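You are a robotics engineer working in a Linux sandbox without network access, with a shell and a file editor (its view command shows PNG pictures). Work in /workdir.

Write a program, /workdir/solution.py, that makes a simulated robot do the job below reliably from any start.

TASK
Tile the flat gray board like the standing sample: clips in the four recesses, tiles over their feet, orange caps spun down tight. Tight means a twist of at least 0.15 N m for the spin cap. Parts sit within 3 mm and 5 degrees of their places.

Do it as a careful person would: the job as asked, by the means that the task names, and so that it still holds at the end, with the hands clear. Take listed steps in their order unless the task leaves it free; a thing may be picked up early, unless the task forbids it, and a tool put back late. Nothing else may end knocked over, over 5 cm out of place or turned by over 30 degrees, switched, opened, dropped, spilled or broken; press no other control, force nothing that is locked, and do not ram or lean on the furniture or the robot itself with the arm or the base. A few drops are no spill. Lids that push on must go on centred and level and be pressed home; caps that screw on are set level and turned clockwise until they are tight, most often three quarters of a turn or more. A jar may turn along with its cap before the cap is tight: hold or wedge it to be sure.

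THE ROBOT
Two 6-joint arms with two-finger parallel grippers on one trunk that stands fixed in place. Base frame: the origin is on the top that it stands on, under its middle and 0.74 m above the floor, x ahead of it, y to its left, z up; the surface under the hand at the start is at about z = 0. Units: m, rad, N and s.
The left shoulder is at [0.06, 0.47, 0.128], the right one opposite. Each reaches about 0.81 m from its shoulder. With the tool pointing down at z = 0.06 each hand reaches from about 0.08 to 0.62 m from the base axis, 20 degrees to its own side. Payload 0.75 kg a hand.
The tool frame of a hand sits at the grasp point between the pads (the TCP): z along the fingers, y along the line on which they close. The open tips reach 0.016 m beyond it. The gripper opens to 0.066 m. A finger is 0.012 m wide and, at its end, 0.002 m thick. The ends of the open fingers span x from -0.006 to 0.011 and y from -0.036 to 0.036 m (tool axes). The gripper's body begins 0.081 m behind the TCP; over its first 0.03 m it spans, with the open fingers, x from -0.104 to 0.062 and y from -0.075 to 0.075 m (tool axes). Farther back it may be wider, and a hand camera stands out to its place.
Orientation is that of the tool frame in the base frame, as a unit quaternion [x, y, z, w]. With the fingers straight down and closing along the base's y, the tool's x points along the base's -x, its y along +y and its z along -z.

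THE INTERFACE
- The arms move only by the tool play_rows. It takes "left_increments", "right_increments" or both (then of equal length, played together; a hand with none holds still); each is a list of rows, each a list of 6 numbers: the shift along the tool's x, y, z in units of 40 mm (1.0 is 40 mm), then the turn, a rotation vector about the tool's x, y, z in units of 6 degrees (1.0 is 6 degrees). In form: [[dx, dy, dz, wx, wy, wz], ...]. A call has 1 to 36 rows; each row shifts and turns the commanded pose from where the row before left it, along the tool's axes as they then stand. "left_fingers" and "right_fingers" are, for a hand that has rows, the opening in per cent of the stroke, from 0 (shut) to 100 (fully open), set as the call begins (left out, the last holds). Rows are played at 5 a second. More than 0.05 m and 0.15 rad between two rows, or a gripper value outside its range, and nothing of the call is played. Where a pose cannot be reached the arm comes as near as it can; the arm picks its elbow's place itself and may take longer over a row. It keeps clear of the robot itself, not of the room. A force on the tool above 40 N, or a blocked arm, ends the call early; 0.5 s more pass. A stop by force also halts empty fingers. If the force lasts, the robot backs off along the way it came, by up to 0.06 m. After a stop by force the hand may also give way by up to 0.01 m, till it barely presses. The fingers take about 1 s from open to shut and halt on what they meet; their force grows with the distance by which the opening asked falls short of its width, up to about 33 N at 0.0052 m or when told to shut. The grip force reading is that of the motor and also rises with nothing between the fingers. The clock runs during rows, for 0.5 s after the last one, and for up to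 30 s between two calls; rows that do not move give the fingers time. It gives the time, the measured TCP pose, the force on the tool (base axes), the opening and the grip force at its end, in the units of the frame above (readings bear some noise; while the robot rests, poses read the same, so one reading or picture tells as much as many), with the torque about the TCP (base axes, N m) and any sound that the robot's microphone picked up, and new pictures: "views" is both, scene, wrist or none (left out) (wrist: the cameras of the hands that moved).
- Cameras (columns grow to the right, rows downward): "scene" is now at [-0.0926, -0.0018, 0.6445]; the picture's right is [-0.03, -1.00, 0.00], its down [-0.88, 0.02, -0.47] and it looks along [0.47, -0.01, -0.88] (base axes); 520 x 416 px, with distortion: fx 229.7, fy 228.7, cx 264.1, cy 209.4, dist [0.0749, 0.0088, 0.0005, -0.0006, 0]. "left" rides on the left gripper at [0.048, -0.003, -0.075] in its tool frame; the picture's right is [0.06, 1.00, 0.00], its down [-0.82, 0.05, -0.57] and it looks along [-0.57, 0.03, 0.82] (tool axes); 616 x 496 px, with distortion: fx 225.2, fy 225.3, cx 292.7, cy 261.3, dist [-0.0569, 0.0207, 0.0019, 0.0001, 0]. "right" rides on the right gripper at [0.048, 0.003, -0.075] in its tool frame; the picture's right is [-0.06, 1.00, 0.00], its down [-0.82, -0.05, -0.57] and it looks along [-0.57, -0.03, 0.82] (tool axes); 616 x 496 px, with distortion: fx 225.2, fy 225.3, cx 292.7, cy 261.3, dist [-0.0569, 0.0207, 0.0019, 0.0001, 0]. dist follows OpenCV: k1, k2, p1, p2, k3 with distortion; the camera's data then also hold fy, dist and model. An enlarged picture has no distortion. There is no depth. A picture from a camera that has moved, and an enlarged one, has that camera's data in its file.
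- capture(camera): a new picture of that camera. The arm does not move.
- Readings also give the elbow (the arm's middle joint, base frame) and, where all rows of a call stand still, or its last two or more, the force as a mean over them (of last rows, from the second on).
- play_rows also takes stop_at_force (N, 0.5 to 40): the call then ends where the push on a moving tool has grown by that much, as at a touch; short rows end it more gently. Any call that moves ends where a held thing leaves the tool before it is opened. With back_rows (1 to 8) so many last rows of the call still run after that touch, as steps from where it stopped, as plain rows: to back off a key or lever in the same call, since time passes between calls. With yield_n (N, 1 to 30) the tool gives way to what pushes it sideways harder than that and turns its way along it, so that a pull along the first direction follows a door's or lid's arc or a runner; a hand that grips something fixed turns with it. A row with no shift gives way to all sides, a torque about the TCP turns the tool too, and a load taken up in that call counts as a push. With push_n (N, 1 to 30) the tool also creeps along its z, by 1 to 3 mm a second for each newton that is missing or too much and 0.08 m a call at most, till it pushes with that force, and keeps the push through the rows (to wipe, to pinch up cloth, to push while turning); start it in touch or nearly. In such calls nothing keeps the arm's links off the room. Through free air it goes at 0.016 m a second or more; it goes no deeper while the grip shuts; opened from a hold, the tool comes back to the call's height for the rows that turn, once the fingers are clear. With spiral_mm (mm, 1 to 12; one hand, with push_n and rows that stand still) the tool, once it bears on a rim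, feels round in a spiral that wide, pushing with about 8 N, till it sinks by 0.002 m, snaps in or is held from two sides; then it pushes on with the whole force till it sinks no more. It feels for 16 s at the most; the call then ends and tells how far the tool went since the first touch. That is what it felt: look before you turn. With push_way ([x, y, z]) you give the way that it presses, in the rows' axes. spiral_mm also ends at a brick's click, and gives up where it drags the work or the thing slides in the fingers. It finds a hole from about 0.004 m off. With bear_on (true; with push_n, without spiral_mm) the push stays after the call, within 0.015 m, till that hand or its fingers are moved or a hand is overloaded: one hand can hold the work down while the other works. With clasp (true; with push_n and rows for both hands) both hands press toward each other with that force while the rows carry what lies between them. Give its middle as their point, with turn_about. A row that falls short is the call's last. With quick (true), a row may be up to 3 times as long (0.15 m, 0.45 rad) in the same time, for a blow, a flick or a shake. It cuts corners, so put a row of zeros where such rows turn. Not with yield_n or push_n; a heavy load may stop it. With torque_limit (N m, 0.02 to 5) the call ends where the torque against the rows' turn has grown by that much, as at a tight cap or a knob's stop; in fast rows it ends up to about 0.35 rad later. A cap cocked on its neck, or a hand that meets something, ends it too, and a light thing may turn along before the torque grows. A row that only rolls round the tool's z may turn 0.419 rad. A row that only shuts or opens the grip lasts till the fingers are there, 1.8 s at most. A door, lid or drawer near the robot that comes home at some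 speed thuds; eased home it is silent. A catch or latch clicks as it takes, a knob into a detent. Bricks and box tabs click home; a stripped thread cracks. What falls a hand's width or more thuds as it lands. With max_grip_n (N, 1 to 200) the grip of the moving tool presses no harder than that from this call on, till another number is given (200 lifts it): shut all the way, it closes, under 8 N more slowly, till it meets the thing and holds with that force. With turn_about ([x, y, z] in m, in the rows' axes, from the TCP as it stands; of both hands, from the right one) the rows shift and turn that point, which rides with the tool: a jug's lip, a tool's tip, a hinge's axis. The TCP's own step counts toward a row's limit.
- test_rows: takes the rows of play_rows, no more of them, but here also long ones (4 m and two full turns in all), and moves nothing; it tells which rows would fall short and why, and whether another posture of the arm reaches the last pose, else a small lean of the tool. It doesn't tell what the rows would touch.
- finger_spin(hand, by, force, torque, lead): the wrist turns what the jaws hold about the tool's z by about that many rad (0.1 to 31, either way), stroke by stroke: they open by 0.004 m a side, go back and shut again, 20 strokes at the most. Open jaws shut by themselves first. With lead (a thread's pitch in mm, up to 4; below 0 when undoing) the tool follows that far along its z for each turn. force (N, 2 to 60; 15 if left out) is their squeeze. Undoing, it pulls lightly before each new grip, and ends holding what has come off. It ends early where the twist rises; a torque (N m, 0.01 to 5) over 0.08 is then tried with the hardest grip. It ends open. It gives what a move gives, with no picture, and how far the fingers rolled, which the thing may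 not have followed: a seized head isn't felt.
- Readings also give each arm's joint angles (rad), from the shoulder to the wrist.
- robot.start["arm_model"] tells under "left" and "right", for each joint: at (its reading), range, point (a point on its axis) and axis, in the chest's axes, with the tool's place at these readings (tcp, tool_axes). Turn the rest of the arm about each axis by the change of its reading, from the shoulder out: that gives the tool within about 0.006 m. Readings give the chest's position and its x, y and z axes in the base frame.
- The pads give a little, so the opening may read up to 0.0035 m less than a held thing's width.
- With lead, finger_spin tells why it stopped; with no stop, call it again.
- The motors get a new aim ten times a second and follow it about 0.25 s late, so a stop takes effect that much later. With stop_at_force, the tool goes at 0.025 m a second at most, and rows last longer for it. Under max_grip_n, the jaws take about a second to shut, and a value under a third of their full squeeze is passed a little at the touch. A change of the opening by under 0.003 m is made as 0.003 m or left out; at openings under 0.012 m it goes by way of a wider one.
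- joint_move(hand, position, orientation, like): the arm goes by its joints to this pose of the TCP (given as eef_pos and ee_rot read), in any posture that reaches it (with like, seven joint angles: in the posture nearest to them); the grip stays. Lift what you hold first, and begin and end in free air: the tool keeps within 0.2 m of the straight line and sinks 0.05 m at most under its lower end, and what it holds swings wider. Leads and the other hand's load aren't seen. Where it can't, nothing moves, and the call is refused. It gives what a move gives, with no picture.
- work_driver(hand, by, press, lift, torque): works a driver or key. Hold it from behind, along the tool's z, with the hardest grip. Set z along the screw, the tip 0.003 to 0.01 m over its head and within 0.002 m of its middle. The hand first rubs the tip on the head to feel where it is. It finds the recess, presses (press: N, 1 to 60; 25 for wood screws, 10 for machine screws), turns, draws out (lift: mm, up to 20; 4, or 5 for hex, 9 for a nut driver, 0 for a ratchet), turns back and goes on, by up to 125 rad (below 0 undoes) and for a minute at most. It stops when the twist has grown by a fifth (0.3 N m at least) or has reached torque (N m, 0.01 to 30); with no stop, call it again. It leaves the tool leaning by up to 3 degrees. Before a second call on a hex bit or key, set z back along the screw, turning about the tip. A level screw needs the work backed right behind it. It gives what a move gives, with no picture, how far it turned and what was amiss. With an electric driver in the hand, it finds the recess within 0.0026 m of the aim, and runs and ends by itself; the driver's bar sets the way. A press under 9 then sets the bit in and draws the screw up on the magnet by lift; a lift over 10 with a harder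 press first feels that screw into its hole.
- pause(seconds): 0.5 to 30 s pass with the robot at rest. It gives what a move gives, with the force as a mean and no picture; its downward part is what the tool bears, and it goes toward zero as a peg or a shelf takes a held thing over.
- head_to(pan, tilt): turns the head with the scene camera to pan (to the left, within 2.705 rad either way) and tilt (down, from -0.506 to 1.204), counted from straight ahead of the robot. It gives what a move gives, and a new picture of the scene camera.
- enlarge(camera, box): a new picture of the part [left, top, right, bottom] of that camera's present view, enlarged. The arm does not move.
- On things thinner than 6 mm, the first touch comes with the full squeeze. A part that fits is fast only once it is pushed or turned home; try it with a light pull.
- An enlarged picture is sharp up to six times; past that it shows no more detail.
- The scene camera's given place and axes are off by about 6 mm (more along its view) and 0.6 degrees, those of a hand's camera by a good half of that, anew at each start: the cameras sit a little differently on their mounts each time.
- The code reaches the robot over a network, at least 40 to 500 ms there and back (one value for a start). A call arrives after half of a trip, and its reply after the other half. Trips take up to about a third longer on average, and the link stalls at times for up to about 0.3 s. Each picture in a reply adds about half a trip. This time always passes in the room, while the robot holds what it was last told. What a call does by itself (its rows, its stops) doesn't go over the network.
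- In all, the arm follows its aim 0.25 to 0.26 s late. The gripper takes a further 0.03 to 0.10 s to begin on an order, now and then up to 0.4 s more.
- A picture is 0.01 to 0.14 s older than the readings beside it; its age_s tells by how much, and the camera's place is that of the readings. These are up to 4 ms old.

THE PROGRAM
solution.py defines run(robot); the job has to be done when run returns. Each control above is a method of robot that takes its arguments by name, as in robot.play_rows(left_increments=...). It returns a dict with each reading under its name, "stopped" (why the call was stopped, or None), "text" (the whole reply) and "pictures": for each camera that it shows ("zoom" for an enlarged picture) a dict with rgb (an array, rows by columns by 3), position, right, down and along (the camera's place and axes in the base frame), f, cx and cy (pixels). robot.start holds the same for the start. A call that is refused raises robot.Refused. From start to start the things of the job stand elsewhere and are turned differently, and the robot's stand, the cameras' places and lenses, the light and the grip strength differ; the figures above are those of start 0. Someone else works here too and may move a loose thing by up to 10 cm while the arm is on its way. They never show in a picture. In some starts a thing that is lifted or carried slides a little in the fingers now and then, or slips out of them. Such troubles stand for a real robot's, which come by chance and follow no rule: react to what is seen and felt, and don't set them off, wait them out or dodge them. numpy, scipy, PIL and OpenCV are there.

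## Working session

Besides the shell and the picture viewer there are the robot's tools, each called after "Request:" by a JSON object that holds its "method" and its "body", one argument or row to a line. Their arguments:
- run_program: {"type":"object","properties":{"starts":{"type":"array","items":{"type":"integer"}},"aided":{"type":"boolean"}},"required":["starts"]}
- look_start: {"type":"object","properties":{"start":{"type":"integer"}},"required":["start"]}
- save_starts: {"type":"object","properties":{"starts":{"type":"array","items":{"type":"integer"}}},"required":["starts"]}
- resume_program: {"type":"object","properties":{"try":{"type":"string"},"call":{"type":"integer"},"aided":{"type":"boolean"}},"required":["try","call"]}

Start 0 reads:
t: 0.0
left_eef_pos: [0.3731, 0.1855, 0.2143]
left_ee_rot: [0.003, 1.0, 0.006, -0.006]
left_ft_force: [0.2, 0.3, 0.5]
left_torque: [-0.02, 0.01, -0.01]
left_gripper_width: 0.0659
left_grip_force: 0.1
left_joint angles: [0.738, 0.232, 0.0, 1.314, 0.0, 1.614, 0.731]
left_elbow: [0.154, 0.385, 0.406]
right_eef_pos: [0.3251, -0.1359, 0.2149]
right_ee_rot: [-0.002, 1.0, -0.006, -0.005]
right_ft_force: [0.1, -0.6, 0.1]
right_torque: [0.01, 0.01, 0.03]
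right_gripper_width: 0.0659
right_grip_force: 0.1
right_joint angles: [0.899, 0.243, 0.0, 1.297, 0.002, 1.62, 0.895]
right_elbow: [0.1411, -0.368, 0.4051]
chest position: [-0.0001, 0.0001, 0.128]
chest axes: [[1.0, -0.0002, 0.0], [0.0002, 1.0, 0.0], [0.0, 0.0, 1.0]]
head pan, tilt: [-0.026, 1.077]
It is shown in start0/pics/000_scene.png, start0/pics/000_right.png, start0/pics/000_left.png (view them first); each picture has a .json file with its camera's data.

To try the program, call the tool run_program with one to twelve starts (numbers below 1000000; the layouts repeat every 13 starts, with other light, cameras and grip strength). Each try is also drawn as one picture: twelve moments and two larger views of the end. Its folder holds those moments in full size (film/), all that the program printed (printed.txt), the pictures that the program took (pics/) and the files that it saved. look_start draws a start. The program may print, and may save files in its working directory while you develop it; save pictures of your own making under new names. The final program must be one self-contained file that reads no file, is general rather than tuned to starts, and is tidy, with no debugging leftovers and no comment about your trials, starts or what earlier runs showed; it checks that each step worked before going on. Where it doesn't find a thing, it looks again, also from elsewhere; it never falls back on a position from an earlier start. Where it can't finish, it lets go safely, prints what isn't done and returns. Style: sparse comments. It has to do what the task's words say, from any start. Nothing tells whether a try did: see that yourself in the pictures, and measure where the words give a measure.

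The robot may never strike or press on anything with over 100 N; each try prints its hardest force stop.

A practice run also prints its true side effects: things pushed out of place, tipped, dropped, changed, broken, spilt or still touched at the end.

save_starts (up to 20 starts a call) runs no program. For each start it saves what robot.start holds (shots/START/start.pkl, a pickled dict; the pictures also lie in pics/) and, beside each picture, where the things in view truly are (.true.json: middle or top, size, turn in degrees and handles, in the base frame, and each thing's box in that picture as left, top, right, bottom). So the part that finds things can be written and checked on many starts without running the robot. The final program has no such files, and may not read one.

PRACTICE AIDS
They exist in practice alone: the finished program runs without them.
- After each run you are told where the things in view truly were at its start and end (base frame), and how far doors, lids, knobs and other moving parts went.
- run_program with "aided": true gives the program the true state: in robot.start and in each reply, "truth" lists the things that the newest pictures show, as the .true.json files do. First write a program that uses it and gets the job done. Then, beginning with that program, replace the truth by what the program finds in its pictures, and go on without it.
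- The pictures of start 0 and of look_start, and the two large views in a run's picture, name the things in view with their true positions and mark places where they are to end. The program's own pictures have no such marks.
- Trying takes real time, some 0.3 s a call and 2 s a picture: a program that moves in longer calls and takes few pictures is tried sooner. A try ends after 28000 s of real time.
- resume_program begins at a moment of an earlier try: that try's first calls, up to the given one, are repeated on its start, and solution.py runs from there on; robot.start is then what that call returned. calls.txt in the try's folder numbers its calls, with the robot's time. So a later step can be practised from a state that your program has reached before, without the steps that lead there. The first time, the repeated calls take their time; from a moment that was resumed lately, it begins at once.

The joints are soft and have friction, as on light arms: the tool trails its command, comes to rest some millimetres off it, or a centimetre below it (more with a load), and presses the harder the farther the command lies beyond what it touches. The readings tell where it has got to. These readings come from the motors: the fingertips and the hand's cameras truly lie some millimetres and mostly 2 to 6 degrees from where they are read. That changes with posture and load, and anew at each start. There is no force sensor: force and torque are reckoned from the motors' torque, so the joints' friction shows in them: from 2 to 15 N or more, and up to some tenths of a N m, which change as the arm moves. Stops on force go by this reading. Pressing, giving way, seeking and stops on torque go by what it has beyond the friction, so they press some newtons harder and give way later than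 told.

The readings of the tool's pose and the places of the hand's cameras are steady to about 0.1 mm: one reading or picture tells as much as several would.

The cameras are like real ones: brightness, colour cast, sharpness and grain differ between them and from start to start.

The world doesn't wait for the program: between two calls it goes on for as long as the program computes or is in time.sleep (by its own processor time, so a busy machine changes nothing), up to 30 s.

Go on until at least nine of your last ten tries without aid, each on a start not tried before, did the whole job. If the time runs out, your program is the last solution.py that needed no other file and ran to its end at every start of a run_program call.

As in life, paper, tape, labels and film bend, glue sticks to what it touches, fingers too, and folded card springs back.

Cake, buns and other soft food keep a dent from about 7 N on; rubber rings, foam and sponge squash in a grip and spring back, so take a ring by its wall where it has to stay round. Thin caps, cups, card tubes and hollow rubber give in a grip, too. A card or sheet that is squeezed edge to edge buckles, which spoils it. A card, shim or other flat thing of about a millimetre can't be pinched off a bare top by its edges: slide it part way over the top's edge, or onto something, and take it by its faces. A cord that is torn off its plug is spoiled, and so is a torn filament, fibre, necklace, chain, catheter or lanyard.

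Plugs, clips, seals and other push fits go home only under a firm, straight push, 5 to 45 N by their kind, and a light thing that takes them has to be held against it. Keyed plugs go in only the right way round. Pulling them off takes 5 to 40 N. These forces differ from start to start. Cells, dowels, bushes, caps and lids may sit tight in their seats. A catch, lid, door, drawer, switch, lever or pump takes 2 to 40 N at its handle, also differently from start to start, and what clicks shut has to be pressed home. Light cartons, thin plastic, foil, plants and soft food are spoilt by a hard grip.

```bash
cd /workdir; ls -laR . | head -50; cat start0/pics/*.json; nproc; free -g; python3 -V; pip list 2>/dev/null
```

```text
.:
total 16
drwxr-xr-x  4 agent agent 4096 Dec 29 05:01 .
drwxr-xr-x 22 root  root  4096 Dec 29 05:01 ..
drwxr-xr-x  2 agent agent 4096 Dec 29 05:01 pics
drwxr-xr-x  3 agent agent 4096 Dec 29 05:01 start0

./pics:
total 8
drwxr-xr-x 2 agent agent 4096 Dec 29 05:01 .
drwxr-xr-x 4 agent agent 4096 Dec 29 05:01 ..

./start0:
total 12
drwxr-xr-x 3 agent agent 4096 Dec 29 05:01 .
drwxr-xr-x 4 agent agent 4096 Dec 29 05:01 ..
drwxr-xr-x 2 agent agent 4096 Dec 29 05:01 pics

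./start0/pics:
total 1188
drwxr-xr-x 2 agent agent   4096 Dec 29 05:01 .
drwxr-xr-x 3 agent agent   4096 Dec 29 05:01 ..
-rw-r--r-- 1 agent agent    274 Jan  1  1970 000_left.json
-rw-r--r-- 1 agent agent 433293 Jan  1  1970 000_left.png
-rw-r--r-- 1 agent agent    279 Jan  1  1970 000_right.json
-rw-r--r-- 1 agent agent 430098 Jan  1  1970 000_right.png
-rw-r--r-- 1 agent agent    279 Jan  1  1970 000_scene.json
-rw-r--r-- 1 agent agent 325396 Jan  1  1970 000_scene.png
{"position": [0.3272, 0.1815, 0.2895], "right": [-0.0541, 0.9984, 0.0131], "down": [0.824, 0.0372, 0.5653], "along": [0.564, 0.0413, -0.8248], "f": 225.2, "cx": 292.7, "cy": 261.3, "fy": 225.3, "dist": [-0.0569, 0.0207, 0.0019, 0.0001, 0], "model": "radial", "age_s": 0.042}{"position": [0.2783, -0.1316, 0.2904], "right": [0.0561, 0.9983, -0.0126], "down": [0.8226, -0.0391, 0.5674], "along": [0.5659, -0.0422, -0.8234], "f": 225.2, "cx": 292.7, "cy": 261.3, "fy": 225.3, "dist": [-0.0569, 0.0207, 0.0019, 0.0001, 0], "model": "radial", "age_s": 0.025}{"position": [-0.0926, -0.0018, 0.6445], "right": [-0.0267, -0.9996, 0.0], "down": [-0.8802, 0.0235, -0.4741], "along": [0.4739, -0.0126, -0.8805], "f": 229.7, "cx": 264.1, "cy": 209.4, "fy": 228.7, "dist": [0.0749, 0.0088, 0.0005, -0.0006, 0], "model": "radial", "age_s": 0.029}2
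               total        used        free      shared  buff/cache   available
Mem:               3           0           3           0           0           3
Swap:              0           0           0
Python 3.13.15
```

View /workdir/start0/pics/000_scene.png

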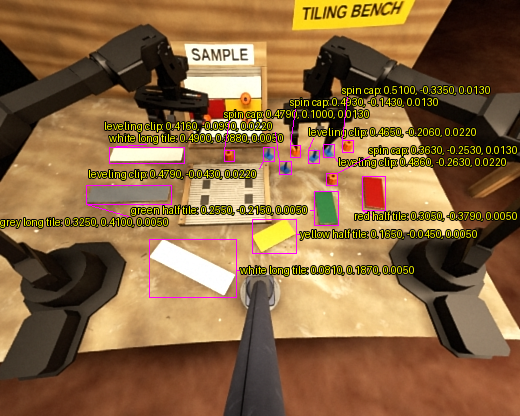

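View /workdir/start0/pics/000_left.png

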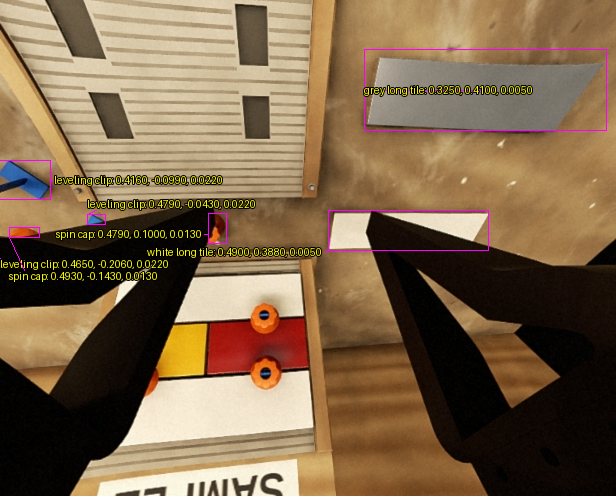

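View /workdir/start0/pics/000_right.png

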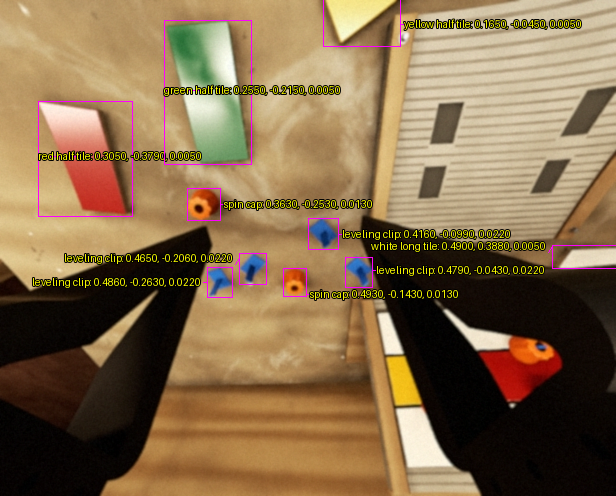

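Request:
{"method": "save_starts", "body": {
  "starts": [0,1,2,3,4,5,6,7,8,9,10,11,12]
}}

```text
shots/0: start.pkl, pics/000_scene.true.json, pics/000_right.true.json, pics/000_left.true.json
shots/1: start.pkl, pics/000_scene.true.json, pics/000_right.true.json, pics/000_left.true.json
shots/2: start.pkl, pics/000_scene.true.json, pics/000_right.true.json, pics/000_left.true.json
shots/3: start.pkl, pics/000_scene.true.json, pics/000_right.true.json, pics/000_left.true.json
shots/4: start.pkl, pics/000_scene.true.json, pics/000_right.true.json, pics/000_left.true.json
shots/5: start.pkl, pics/000_scene.true.json, pics/000_right.true.json, pics/000_left.true.json
shots/6: start.pkl, pics/000_scene.true.json, pics/000_right.true.json, pics/000_left.true.json
shots/7: start.pkl, pics/000_scene.true.json, pics/000_right.true.json, pics/000_left.true.json
shots/8: start.pkl, pics/000_scene.true.json, pics/000_right.true.json, pics/000_left.true.json
shots/9: start.pkl, pics/000_scene.true.json, pics/000_right.true.json, pics/000_left.true.json
shots/10: start.pkl, pics/000_scene.true.json, pics/000_right.true.json, pics/000_left.true.json
shots/11: start.pkl, pics/000_scene.true.json, pics/000_right.true.json, pics/000_left.true.json
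shots/12: start.pkl, pics/000_scene.true.json, pics/000_right.true.json, pics/000_left.true.json
```

Request:
{"method": "look_start", "body": {
  "start": 1
}}

```text
t: 0.0
left_eef_pos: [0.3462, 0.0646, 0.2138]
left_ee_rot: [0.003, 1.0, 0.007, -0.005]
left_ft_force: [-0.2, -1.1, -0.8]
left_torque: [-0.02, -0.01, -0.02]
left_gripper_width: 0.0659
left_grip_force: 0.0
left_joint angles: [0.956, 0.541, 0.0, 0.833, 0.0, 1.785, 0.949]
left_elbow: [0.179, 0.3018, 0.355]
right_eef_pos: [0.2954, -0.194, 0.2965]
right_ee_rot: [-0.003, 1.0, -0.004, -0.004]
right_ft_force: [-0.3, -0.2, 0.0]
right_torque: [0.02, -0.03, -0.02]
right_gripper_width: 0.0659
right_grip_force: 0.0
right_joint angles: [0.864, 0.047, 0.0, 1.283, 0.002, 1.824, 0.859]
right_elbow: [0.108, -0.4139, 0.425]
chest position: [-0.0, 0.0001, 0.1282]
chest axes: [[1.0, -0.0002, 0.0], [0.0002, 1.0, 0.0], [0.0, 0.0, 1.0]]
head pan, tilt: [-0.105, 0.969]
pictures: runs/002_start1/pics/000_scene.png, runs/002_start1/pics/000_right.png, runs/002_start1/pics/000_left.png
```

```bash
cd /workdir; cat shots/0/pics/000_scene.true.json; echo; python3 -c "
import pickle
d=pickle.load(open('shots/0/start.pkl','rb'))
for k,v in d.items():
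    if k=='pictures':
        for c,p in v.items(): print(c,{a:(b.shape if a=='rgb' else b) for a,b in p.items()})
    else: print(k,repr(v))
"; python3 -c "import numpy,scipy,cv2,PIL; print(numpy.__version__,scipy.__version__,cv2.__version__,PIL.__version__)"; python3 -c "import matplotlib"; ls shots/0/pics
```

```text
{"time_s": 0.0, "things": [{"name": "red half tile", "centre": [0.305, -0.379, 0.005], "size": [0.118, 0.058, 0.01], "yaw": 169.0, "tilt": 0, "foot_top_z": [0.0, 0.01], "box": [362, 176, 385, 210]}, {"name": "yellow half tile", "centre": [0.165, -0.045, 0.005], "size": [0.118, 0.058, 0.01], "yaw": -63.0, "tilt": 0, "foot_top_z": [0.0, 0.01], "box": [252, 219, 296, 253]}, {"name": "white long tile", "centre": [0.081, 0.187, 0.005], "size": [0.24, 0.058, 0.01], "yaw": 62.0, "tilt": 0, "foot_top_z": [0.0, 0.01], "box": [149, 239, 236, 297]}, {"name": "white long tile", "centre": [0.49, 0.388, 0.005], "size": [0.24, 0.058, 0.01], "yaw": 90.0, "tilt": 0, "foot_top_z": [0.0, 0.01], "box": [109, 147, 184, 163]}, {"name": "leveling clip", "centre": [0.465, -0.206, 0.022], "size": [0.024, 0.036, 0.043], "yaw": -134.0, "tilt": 0, "foot_top_z": [0.0, 0.043], "box": [308, 150, 319, 163]}, {"name": "leveling clip", "centre": [0.479, -0.043, 0.022], "size": [0.024, 0.036, 0.043], "yaw": 137.0, "tilt": 0, "foot_top_z": [0.0, 0.043], "box": [263, 147, 274, 161]}, {"name": "leveling clip", "centre": [0.486, -0.263, 0.022], "size": [0.024, 0.036, 0.043], "yaw": 108.0, "tilt": 0, "foot_top_z": [0.0, 0.043], "box": [323, 144, 334, 157]}, {"name": "leveling clip", "centre": [0.416, -0.099, 0.022], "size": [0.024, 0.036, 0.043], "yaw": -52.0, "tilt": 0, "foot_top_z": [0.0, 0.043], "box": [279, 161, 291, 174]}, {"name": "spin cap", "centre": [0.363, -0.253, 0.013], "size": [0.036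, 0.036, 0.026], "yaw": 38.0, "tilt": 0, "foot_top_z": [0.0, 0.026], "box": [326, 173, 337, 185]}, {"name": "spin cap", "centre": [0.479, 0.1, 0.013], "size": [0.036, 0.036, 0.026], "yaw": -147.0, "tilt": 0, "foot_top_z": [0.0, 0.026], "box": [224, 150, 234, 161]}, {"name": "spin cap", "centre": [0.493, -0.143, 0.013], "size": [0.036, 0.036, 0.026], "yaw": 138.0, "tilt": 0, "foot_top_z": [0.0, 0.026], "box": [290, 145, 300, 157]}, {"name": "spin cap", "centre": [0.51, -0.335, 0.013], "size": [0.036, 0.036, 0.026], "yaw": -76.0, "tilt": 0, "foot_top_z": [0.0, 0.026], "box": [342, 140, 353, 152]}, {"name": "green half tile", "centre": [0.255, -0.215, 0.005], "size": [0.118, 0.058, 0.01], "yaw": 0.0, "tilt": 0, "foot_top_z": [0.0, 0.01], "box": [314, 191, 338, 225]}, {"name": "grey long tile", "centre": [0.325, 0.41, 0.005], "size": [0.24, 0.058, 0.01], "yaw": -90.0, "tilt": 0, "foot_top_z": [0.0, 0.01], "box": [86, 185, 171, 204]}]}
stopped None
text 't: 0.0\nleft_eef_pos: [0.3731, 0.1855, 0.2143]\nleft_ee_rot: [0.003, 1.0, 0.006, -0.006]\nleft_ft_force: [0.2, 0.3, 0.5]\nleft_torque: [-0.02, 0.01, -0.01]\nleft_gripper_width: 0.0659\nleft_grip_force: 0.1\nleft_joint angles: [0.738, 0.232, 0.0, 1.314, 0.0, 1.614, 0.731]\nleft_elbow: [0.154, 0.385, 0.406]\nright_eef_pos: [0.3251, -0.1359, 0.2149]\nright_ee_rot: [-0.002, 1.0, -0.006, -0.005]\nright_ft_force: [0.1, -0.6, 0.1]\nright_torque: [0.01, 0.01, 0.03]\nright_gripper_width: 0.0659\nright_grip_force: 0.1\nright_joint angles: [0.899, 0.243, 0.0, 1.297, 0.002, 1.62, 0.895]\nright_elbow: [0.1411, -0.368, 0.4051]\nchest position: [-0.0001, 0.0001, 0.128]\nchest axes: [[1.0, -0.0002, 0.0], [0.0002, 1.0, 0.0], [0.0, 0.0, 1.0]]\nhead pan, tilt: [-0.026, 1.077]'
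t 0.0
left_eef_pos [0.3731, 0.1855, 0.2143]
left_ee_rot [0.003, 1.0, 0.006, -0.006]
left_ft_force [0.2, 0.3, 0.5]
left_torque [-0.02, 0.01, -0.01]
left_gripper_width 0.0659
left_grip_force 0.1
left_joint angles [0.738, 0.232, 0.0, 1.314, 0.0, 1.614, 0.731]
left_elbow [0.154, 0.385, 0.406]
right_eef_pos [0.3251, -0.1359, 0.2149]
right_ee_rot [-0.002, 1.0, -0.006, -0.005]
right_ft_force [0.1, -0.6, 0.1]
right_torque [0.01, 0.01, 0.03]
right_gripper_width 0.0659
right_grip_force 0.1
right_joint angles [0.899, 0.243, 0.0, 1.297, 0.002, 1.62, 0.895]
right_elbow [0.1411, -0.368, 0.4051]
chest position [-0.0001, 0.0001, 0.128]
chest axes [[1.0, -0.0002, 0.0], [0.0002, 1.0, 0.0], [0.0, 0.0, 1.0]]
head pan, tilt [-0.026, 1.077]
scene {'position': array([-0.0926, -0.0018,  0.6445]), 'right': array([-0.0267, -0.9996,  0.    ]), 'down': array([-0.8802,  0.0235, -0.4741]), 'along': array([ 0.4739, -0.0126, -0.8805]), 'f': 229.7, 'cx': 264.1, 'cy': 209.4, 'fy': 228.7, 'dist': array([ 0.0749,  0.0088,  0.0005, -0.0006,  0.    ]), 'model': 'radial', 'age_s': 0.029, 'rgb': (416, 520, 3)}
right {'position': array([ 0.2783, -0.1316,  0.2904]), 'right': array([ 0.0561,  0.9983, -0.0126]), 'down': array([ 0.8226, -0.0391,  0.5674]), 'along': array([ 0.5659, -0.0422, -0.8234]), 'f': 225.2, 'cx': 292.7, 'cy': 261.3, 'fy': 225.3, 'dist': array([-0.0569,  0.0207,  0.0019,  0.0001,  0.    ]), 'model': 'radial', 'age_s': 0.025, 'rgb': (496, 616, 3)}
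left {'position': array([0.3272, 0.1815, 0.2895]), 'right': array([-0.0541,  0.9984,  0.0131]), 'down': array([0.824 , 0.0372, 0.5653]), 'along': array([ 0.564 ,  0.0413, -0.8248]), 'f': 225.2, 'cx': 292.7, 'cy': 261.3, 'fy': 225.3, 'dist': array([-0.0569,  0.0207,  0.0019,  0.0001,  0.    ]), 'model': 'radial', 'age_s': 0.042, 'rgb': (496, 616, 3)}
arm_model {'left': {'at': [0.73758, 0.23126, 0.0, 1.31388, 0.0, 1.61478, 0.73164], 'range': [[-3.05433, 3.05433], [-1.81514, 1.22173], [0.0, 0.0], [0.03491, 3.10669], [-3.05433, 3.05433], [-1.8326, 2.19911], [-3.05433, 3.05433]], 'point': [[0.06, 0.47, -0.048], [0.06, 0.47, 0.0], [0.06, 0.47, 0.0], [0.1538, 0.3848, 0.2784], [0.3018, 0.2503, 0.2835], [0.3757, 0.1831, 0.2861], [0.3743, 0.1844, 0.1814]], 'axis': [[0.0, 0.0, -1.0], [0.6725, 0.7401, 0.0], [0.0, 0.0, 0.0], [0.6725, 0.7401, 0.0], [-0.7398, 0.6723, -0.0256], [0.6725, 0.7401, 0.0], [0.0136, -0.0124, 0.9998]], 'slides': [False, False, False, False, False, False, False], 'tcp': [0.3731, 0.1855, 0.0864], 'tool_axes': [[-0.9999, 0.0051, 0.0129], [0.0052, 0.9999, 0.0123], [-0.0128, 0.0124, -0.9998]]}, 'right': {'at': [0.89954, 0.24278, 0.0, 1.29626, 0.00122, 1.61932, 0.89483], 'range': [[-3.05433, 3.05433], [-1.81514, 1.22173], [0.0, 0.0], [0.03491, 3.10669], [-3.05433, 3.05433], [-1.8326, 2.19911], [-3.05433, 3.05433]], 'point': [[0.06, -0.47, -0.048], [0.06, -0.47, 0.0], [0.06, -0.47, 0.0], [0.1408, -0.3683, 0.2769], [0.2651, -0.2117, 0.2833], [0.3273, -0.1335, 0.2865], [0.3261, -0.1348, 0.1817]], 'axis': [[0.0, 0.0, 1.0], [-0.7831, 0.6219, 0.0], [0.0, 0.0, 0.0], [-0.7831, 0.6219, 0.0], [0.6216, 0.7827, 0.0318], [-0.7831, 0.6219, 0.0013], [-0.0114, -0.0122, -0.9999]], 'slides': [False, False, False, False, False, False, False], 'tcp': [0.3251, -0.1359, 0.0868], 'tool_axes':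 [[-0.9999, -0.0039, 0.0106], [-0.004, 0.9999, -0.0122], [-0.0106, -0.0122, -0.9999]]}}
2.3.5 1.16.1 4.12.0 12.3.0
000_left.json
000_left.png
000_left.true.json
000_right.json
000_right.png
000_right.true.json
000_scene.json
000_scene.png
000_scene.true.jsonTraceback (most recent call last):
  File "<string>", line 1, in <module>
    import matplotlib
ModuleNotFoundError: No module named 'matplotlib'
```

View /workdir/runs/002_start1/pics/000_scene.png

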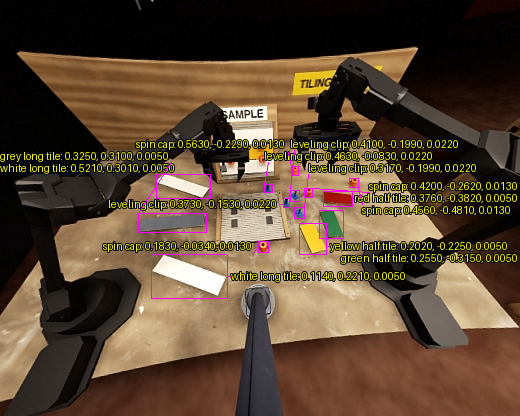

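```bash
cd /workdir; mkdir -p tmp; python3 -c "
import pickle,json,numpy as np,cv2
ims=[]
for s in range(13):
    d=pickle.load(open(f'shots/{s}/start.pkl','rb'))
    im=d['pictures']['scene']['rgb'][30:330,60:460]
    im=cv2.resize(im,None,fx=2,fy=2,interpolation=cv2.INTER_CUBIC)
    cv2.putText(im,str(s),(5,30),0,1,(0,255,0),2)
    ims.append(im)
    T={}
    for c in ['scene','left','right']:
        for t in json.load(open(f'shots/{s}/pics/000_{c}.true.json'))['things']:
            T[(t['name'],tuple(t['centre']))]=t
    print(s,d['head pan, tilt'],d['left_eef_pos'],d['right_eef_pos'],d['pictures']['scene']['position'])
    for k in sorted(T): print('   ',k[0],k[1][:2],T[k]['yaw'],T[k]['size'] if s<2 else '')
while len(ims)<16: ims.append(ims[0]*0)
for i in range(4):
    m=np.vstack([np.hstack(ims[4*i:4*i+2]),np.hstack(ims[4*i+2:4*i+4])])
    cv2.imwrite(f'tmp/m{i}.png',m[...,::-1])
"
```

```text
0 [-0.026, 1.077] [0.3731, 0.1855, 0.2143] [0.3251, -0.1359, 0.2149] [-0.0926 -0.0018  0.6445]
    green half tile (0.255, -0.215) 0.0 [0.118, 0.058, 0.01]
    grey long tile (0.325, 0.41) -90.0 [0.24, 0.058, 0.01]
    leveling clip (0.416, -0.099) -52.0 [0.024, 0.036, 0.043]
    leveling clip (0.465, -0.206) -134.0 [0.024, 0.036, 0.043]
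    leveling clip (0.479, -0.043) 137.0 [0.024, 0.036, 0.043]
    leveling clip (0.486, -0.263) 108.0 [0.024, 0.036, 0.043]
    red half tile (0.305, -0.379) 169.0 [0.118, 0.058, 0.01]
    spin cap (0.363, -0.253) 38.0 [0.036, 0.036, 0.026]
    spin cap (0.479, 0.1) -147.0 [0.036, 0.036, 0.026]
    spin cap (0.493, -0.143) 138.0 [0.036, 0.036, 0.026]
    spin cap (0.51, -0.335) -76.0 [0.036, 0.036, 0.026]
    white long tile (0.081, 0.187) 62.0 [0.24, 0.058, 0.01]
    white long tile (0.49, 0.388) 90.0 [0.24, 0.058, 0.01]
    yellow half tile (0.165, -0.045) -63.0 [0.118, 0.058, 0.01]
1 [-0.105, 0.969] [0.3462, 0.0646, 0.2138] [0.2954, -0.194, 0.2965] [-0.0856 -0.0078  0.6522]
    green half tile (0.255, -0.315) 0.0 [0.118, 0.058, 0.01]
    grey long tile (0.325, 0.31) -90.0 [0.24, 0.058, 0.01]
    leveling clip (0.317, -0.199) 124.0 [0.024, 0.036, 0.043]
    leveling clip (0.373, -0.153) -91.0 [0.024, 0.036, 0.043]
    leveling clip (0.41, -0.199) 118.0 [0.024, 0.036, 0.043]
    leveling clip (0.463, -0.083) 103.0 [0.024, 0.036, 0.043]
    red half tile (0.376, -0.382) -105.0 [0.118, 0.058, 0.01]
    spin cap (0.183, -0.034) -14.0 [0.036, 0.036, 0.026]
    spin cap (0.42, -0.262) 47.0 [0.036, 0.036, 0.026]
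    spin cap (0.456, -0.481) 101.0 [0.036, 0.036, 0.026]
    spin cap (0.563, -0.229) -165.0 [0.036, 0.036, 0.026]
    white long tile (0.114, 0.221) -115.0 [0.24, 0.058, 0.01]
    white long tile (0.521, 0.301) -118.0 [0.24, 0.058, 0.01]
    yellow half tile (0.202, -0.225) 10.0 [0.118, 0.058, 0.01]
2 [-0.017, 1.019] [0.3297, 0.1254, 0.261] [0.3072, -0.1729, 0.2882] [-0.0885 -0.0012  0.6485]
    green half tile (0.255, -0.215) 0.0 
    grey long tile (0.325, 0.41) -90.0 
    leveling clip (0.183, 0.132) -47.0 
    leveling clip (0.351, -0.07) 120.0 
    leveling clip (0.352, -0.124) 101.0 
    leveling clip (0.641, -0.268) -7.0 
    red half tile (0.195, -0.383) 105.0 
    spin cap (0.111, -0.111) 0.0 
    spin cap (0.453, 0.045) 152.0 
    spin cap (0.476, -0.276) -14.0 
    spin cap (0.593, -0.132) 104.0 
    white long tile (0.079, 0.264) -5.0 
    white long tile (0.485, 0.396) -84.0 
    yellow half tile (0.247, -0.134) 1.0 
3 [-0.302, 1.075] [0.3954, 0.4692, 0.2032] [0.3799, -0.4578, 0.3026] [-0.0954 -0.0201  0.6446]
    green half tile (0.255, -0.415) 0.0 
    grey long tile (0.325, 0.21) -90.0 
    leveling clip (0.074, -0.293) -167.0 
    leveling clip (0.179, -0.266) 40.0 
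    leveling clip (0.329, -0.489) -118.0 
    leveling clip (0.426, -0.57) -86.0 
    red half tile (0.458, -0.479) 93.0 
    spin cap (0.298, -0.62) -140.0 
    spin cap (0.467, -0.172) -179.0 
    spin cap (0.468, -0.29) -28.0 
    spin cap (0.476, 0.005) -16.0 
    white long tile (0.168, 0.152) 91.0 
    white long tile (0.494, 0.208) -114.0 
    yellow half tile (0.299, -0.293) -18.0 
4 [0.01, 1.094] [0.3414, 0.0887, 0.2485] [0.3204, -0.1471, 0.2633] [-0.0938  0.0007  0.6433]
    green half tile (0.255, -0.215) 0.0 
    grey long tile (0.325, 0.41) -90.0 
    leveling clip (0.091, -0.325) 124.0 
    leveling clip (0.155, -0.186) 56.0 
    leveling clip (0.276, -0.076) -41.0 
    leveling clip (0.37, -0.067) -113.0 
    red half tile (0.31, -0.385) 55.0 
    spin cap (0.386, -0.267) -156.0 
    spin cap (0.466, -0.02) -52.0 
    spin cap (0.525, -0.337) -38.0 
    spin cap (0.568, -0.176) 45.0 
    white long tile (0.09, 0.239) -39.0 
    white long tile (0.464, 0.471) -93.0 
    yellow half tile (0.151, -0.086) 20.0 
5 [-0.11, 1.117] [0.288, 0.0022, 0.2132] [0.3645, -0.3626, 0.3031] [-0.096  -0.0071  0.6418]
    green half tile (0.205, -0.365) 0.0 
    grey long tile (0.275, 0.26) -90.0 
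    leveling clip (0.122, -0.058) -81.0 
    leveling clip (0.191, 0.109) -177.0 
    leveling clip (0.331, -0.578) -35.0 
    leveling clip (0.399, -0.147) -174.0 
    red half tile (0.337, -0.486) 1.0 
    spin cap (0.356, -0.263) 161.0 
    spin cap (0.513, -0.276) -14.0 
    spin cap (0.531, -0.475) -27.0 
    spin cap (0.555, -0.385) -126.0 
    white long tile (0.108, 0.257) -17.0 
    white long tile (0.528, 0.323) -35.0 
    yellow half tile (0.16, -0.263) -17.0 
6 [-0.112, 0.946] [0.2885, 0.01, 0.2133] [0.3014, -0.2896, 0.3247] [-0.0842 -0.0084  0.6538]
    green half tile (0.255, -0.315) 0.0 
    grey long tile (0.325, 0.31) -90.0 
    leveling clip (0.321, -0.216) -25.0 
    leveling clip (0.456, -0.036) -157.0 
    leveling clip (0.496, -0.365) -86.0 
    leveling clip (0.525, -0.497) 124.0 
    red half tile (0.25, -0.489) 64.0 
    spin cap (0.062, -0.304) 63.0 
    spin cap (0.136, 0.04) 72.0 
    spin cap (0.458, -0.102) -56.0 
    spin cap (0.618, -0.271) 148.0 
    white long tile (0.133, 0.216) -82.0 
    white long tile (0.502, 0.281) 136.0 
    yellow half tile (0.188, -0.184) 127.0 
7 [-0.087, 1.154] [0.3501, 0.0431, 0.2136] [0.2917, -0.2997, 0.2973] [-0.0986 -0.0054  0.6395]
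    green half tile (0.255, -0.315) 0.0 
    grey long tile (0.325, 0.31) -90.0 
    leveling clip (0.457, 0.031) -59.0 
    leveling clip (0.465, -0.141) 35.0 
    leveling clip (0.493, -0.442) 169.0 
    leveling clip (0.54, -0.353) -164.0 
    red half tile (0.28, -0.43) -162.0 
    spin cap (0.131, -0.059) -137.0 
    spin cap (0.456, 0.11) -51.0 
    spin cap (0.474, -0.268) 95.0 
    spin cap (0.66, -0.375) -176.0 
    white long tile (0.049, 0.227) -47.0 
    white long tile (0.506, 0.225) 7.0 
    yellow half tile (0.271, -0.208) 59.0 
8 [0.087, 1.037] [0.2778, 0.0774, 0.273] [0.3242, -0.139, 0.2153] [-0.09    0.0062  0.6471]
    green half tile (0.255, -0.215) 0.0 
    grey long tile (0.325, 0.41) -90.0 
    leveling clip (0.268, -0.292) -171.0 
    leveling clip (0.376, -0.269) 55.0 
    leveling clip (0.496, -0.208) 130.0 
    leveling clip (0.555, -0.304) -20.0 
    red half tile (0.412, -0.433) 163.0 
    spin cap (0.255, -0.075) 124.0 
    spin cap (0.436, -0.146) 150.0 
    spin cap (0.459, 0.019) -1.0 
    spin cap (0.528, -0.112) -137.0 
    white long tile (0.225, 0.411) 93.0 
    white long tile (0.49, 0.394) -32.0 
    yellow half tile (0.137, -0.089) 31.0 
9 [-0.052, 1.103] [0.2877, 0.0068, 0.2136] [0.3038, -0.288, 0.326] [-0.0945 -0.0034  0.6427]
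    green half tile (0.255, -0.315) 0.0 
    grey long tile (0.325, 0.31) -90.0 
    leveling clip (0.183, -0.085) -45.0 
    leveling clip (0.427, -0.554) 167.0 
    leveling clip (0.451, -0.334) -116.0 
    leveling clip (0.523, -0.419) 124.0 
    red half tile (0.285, -0.409) 178.0 
    spin cap (0.356, -0.192) 72.0 
    spin cap (0.451, -0.185) 147.0 
    spin cap (0.453, -0.272) 71.0 
    spin cap (0.454, 0.071) -120.0 
    white long tile (0.129, 0.287) 13.0 
    white long tile (0.443, 0.362) -69.0 
    yellow half tile (0.195, -0.218) -21.0 
10 [-0.295, 1.042] [0.3958, 0.4701, 0.2036] [0.3444, -0.4672, 0.3195] [-0.0931 -0.0203  0.6468]
    green half tile (0.255, -0.415) 0.0 
    grey long tile (0.325, 0.21) -90.0 
    leveling clip (0.372, -0.44) 164.0 
    leveling clip (0.378, -0.509) 113.0 
    leveling clip (0.465, -0.056) -141.0 
    leveling clip (0.52, -0.422) -23.0 
    red half tile (0.254, -0.539) 152.0 
    spin cap (0.416, -0.263) -141.0 
    spin cap (0.443, -0.347) 0.0 
    spin cap (0.513, -0.619) 49.0 
    spin cap (0.522, -0.327) 174.0 
    white long tile (0.151, 0.18) -179.0 
    white long tile (0.511, 0.231) -176.0 
    yellow half tile (0.156, -0.249) -42.0 
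11 [-0.264, 1.002] [0.3956, 0.4706, 0.2304] [0.3894, -0.4351, 0.2364] [-0.0898 -0.0189  0.6497]
    green half tile (0.255, -0.415) 0.0 
    grey long tile (0.325, 0.21) -90.0 
    leveling clip (0.055, -0.244) 77.0 
    leveling clip (0.078, -0.308) 114.0 
    leveling clip (0.408, -0.593) 38.0 
    leveling clip (0.54, -0.452) -129.0 
    red half tile (0.174, -0.62) 171.0 
    spin cap (0.361, -0.522) 147.0 
    spin cap (0.432, -0.508) 49.0 
    spin cap (0.461, -0.208) 175.0 
    spin cap (0.499, -0.339) 138.0 
    white long tile (0.13, 0.2) -32.0 
    white long tile (0.465, 0.225) -106.0 
    yellow half tile (0.326, -0.278) 3.0 
12 [-0.068, 1.114] [0.3486, 0.0499, 0.2132] [0.284, -0.2105, 0.2816] [-0.0954 -0.0044  0.642 ]
    green half tile (0.255, -0.315) 0.0 
    grey long tile (0.325, 0.31) -90.0 
    leveling clip (0.18, -0.068) -139.0 
    leveling clip (0.346, -0.243) 3.0 
    leveling clip (0.397, -0.179) 136.0 
    leveling clip (0.561, -0.264) 160.0 
    red half tile (0.274, -0.429) -179.0 
    spin cap (0.401, -0.412) 122.0 
    spin cap (0.46, -0.118) -19.0 
    spin cap (0.474, -0.178) 99.0 
    spin cap (0.556, -0.358) -110.0 
    white long tile (0.086, 0.243) 119.0 
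    white long tile (0.534, 0.35) 158.0 
    yellow half tile (0.234, -0.219) -7.0 
```

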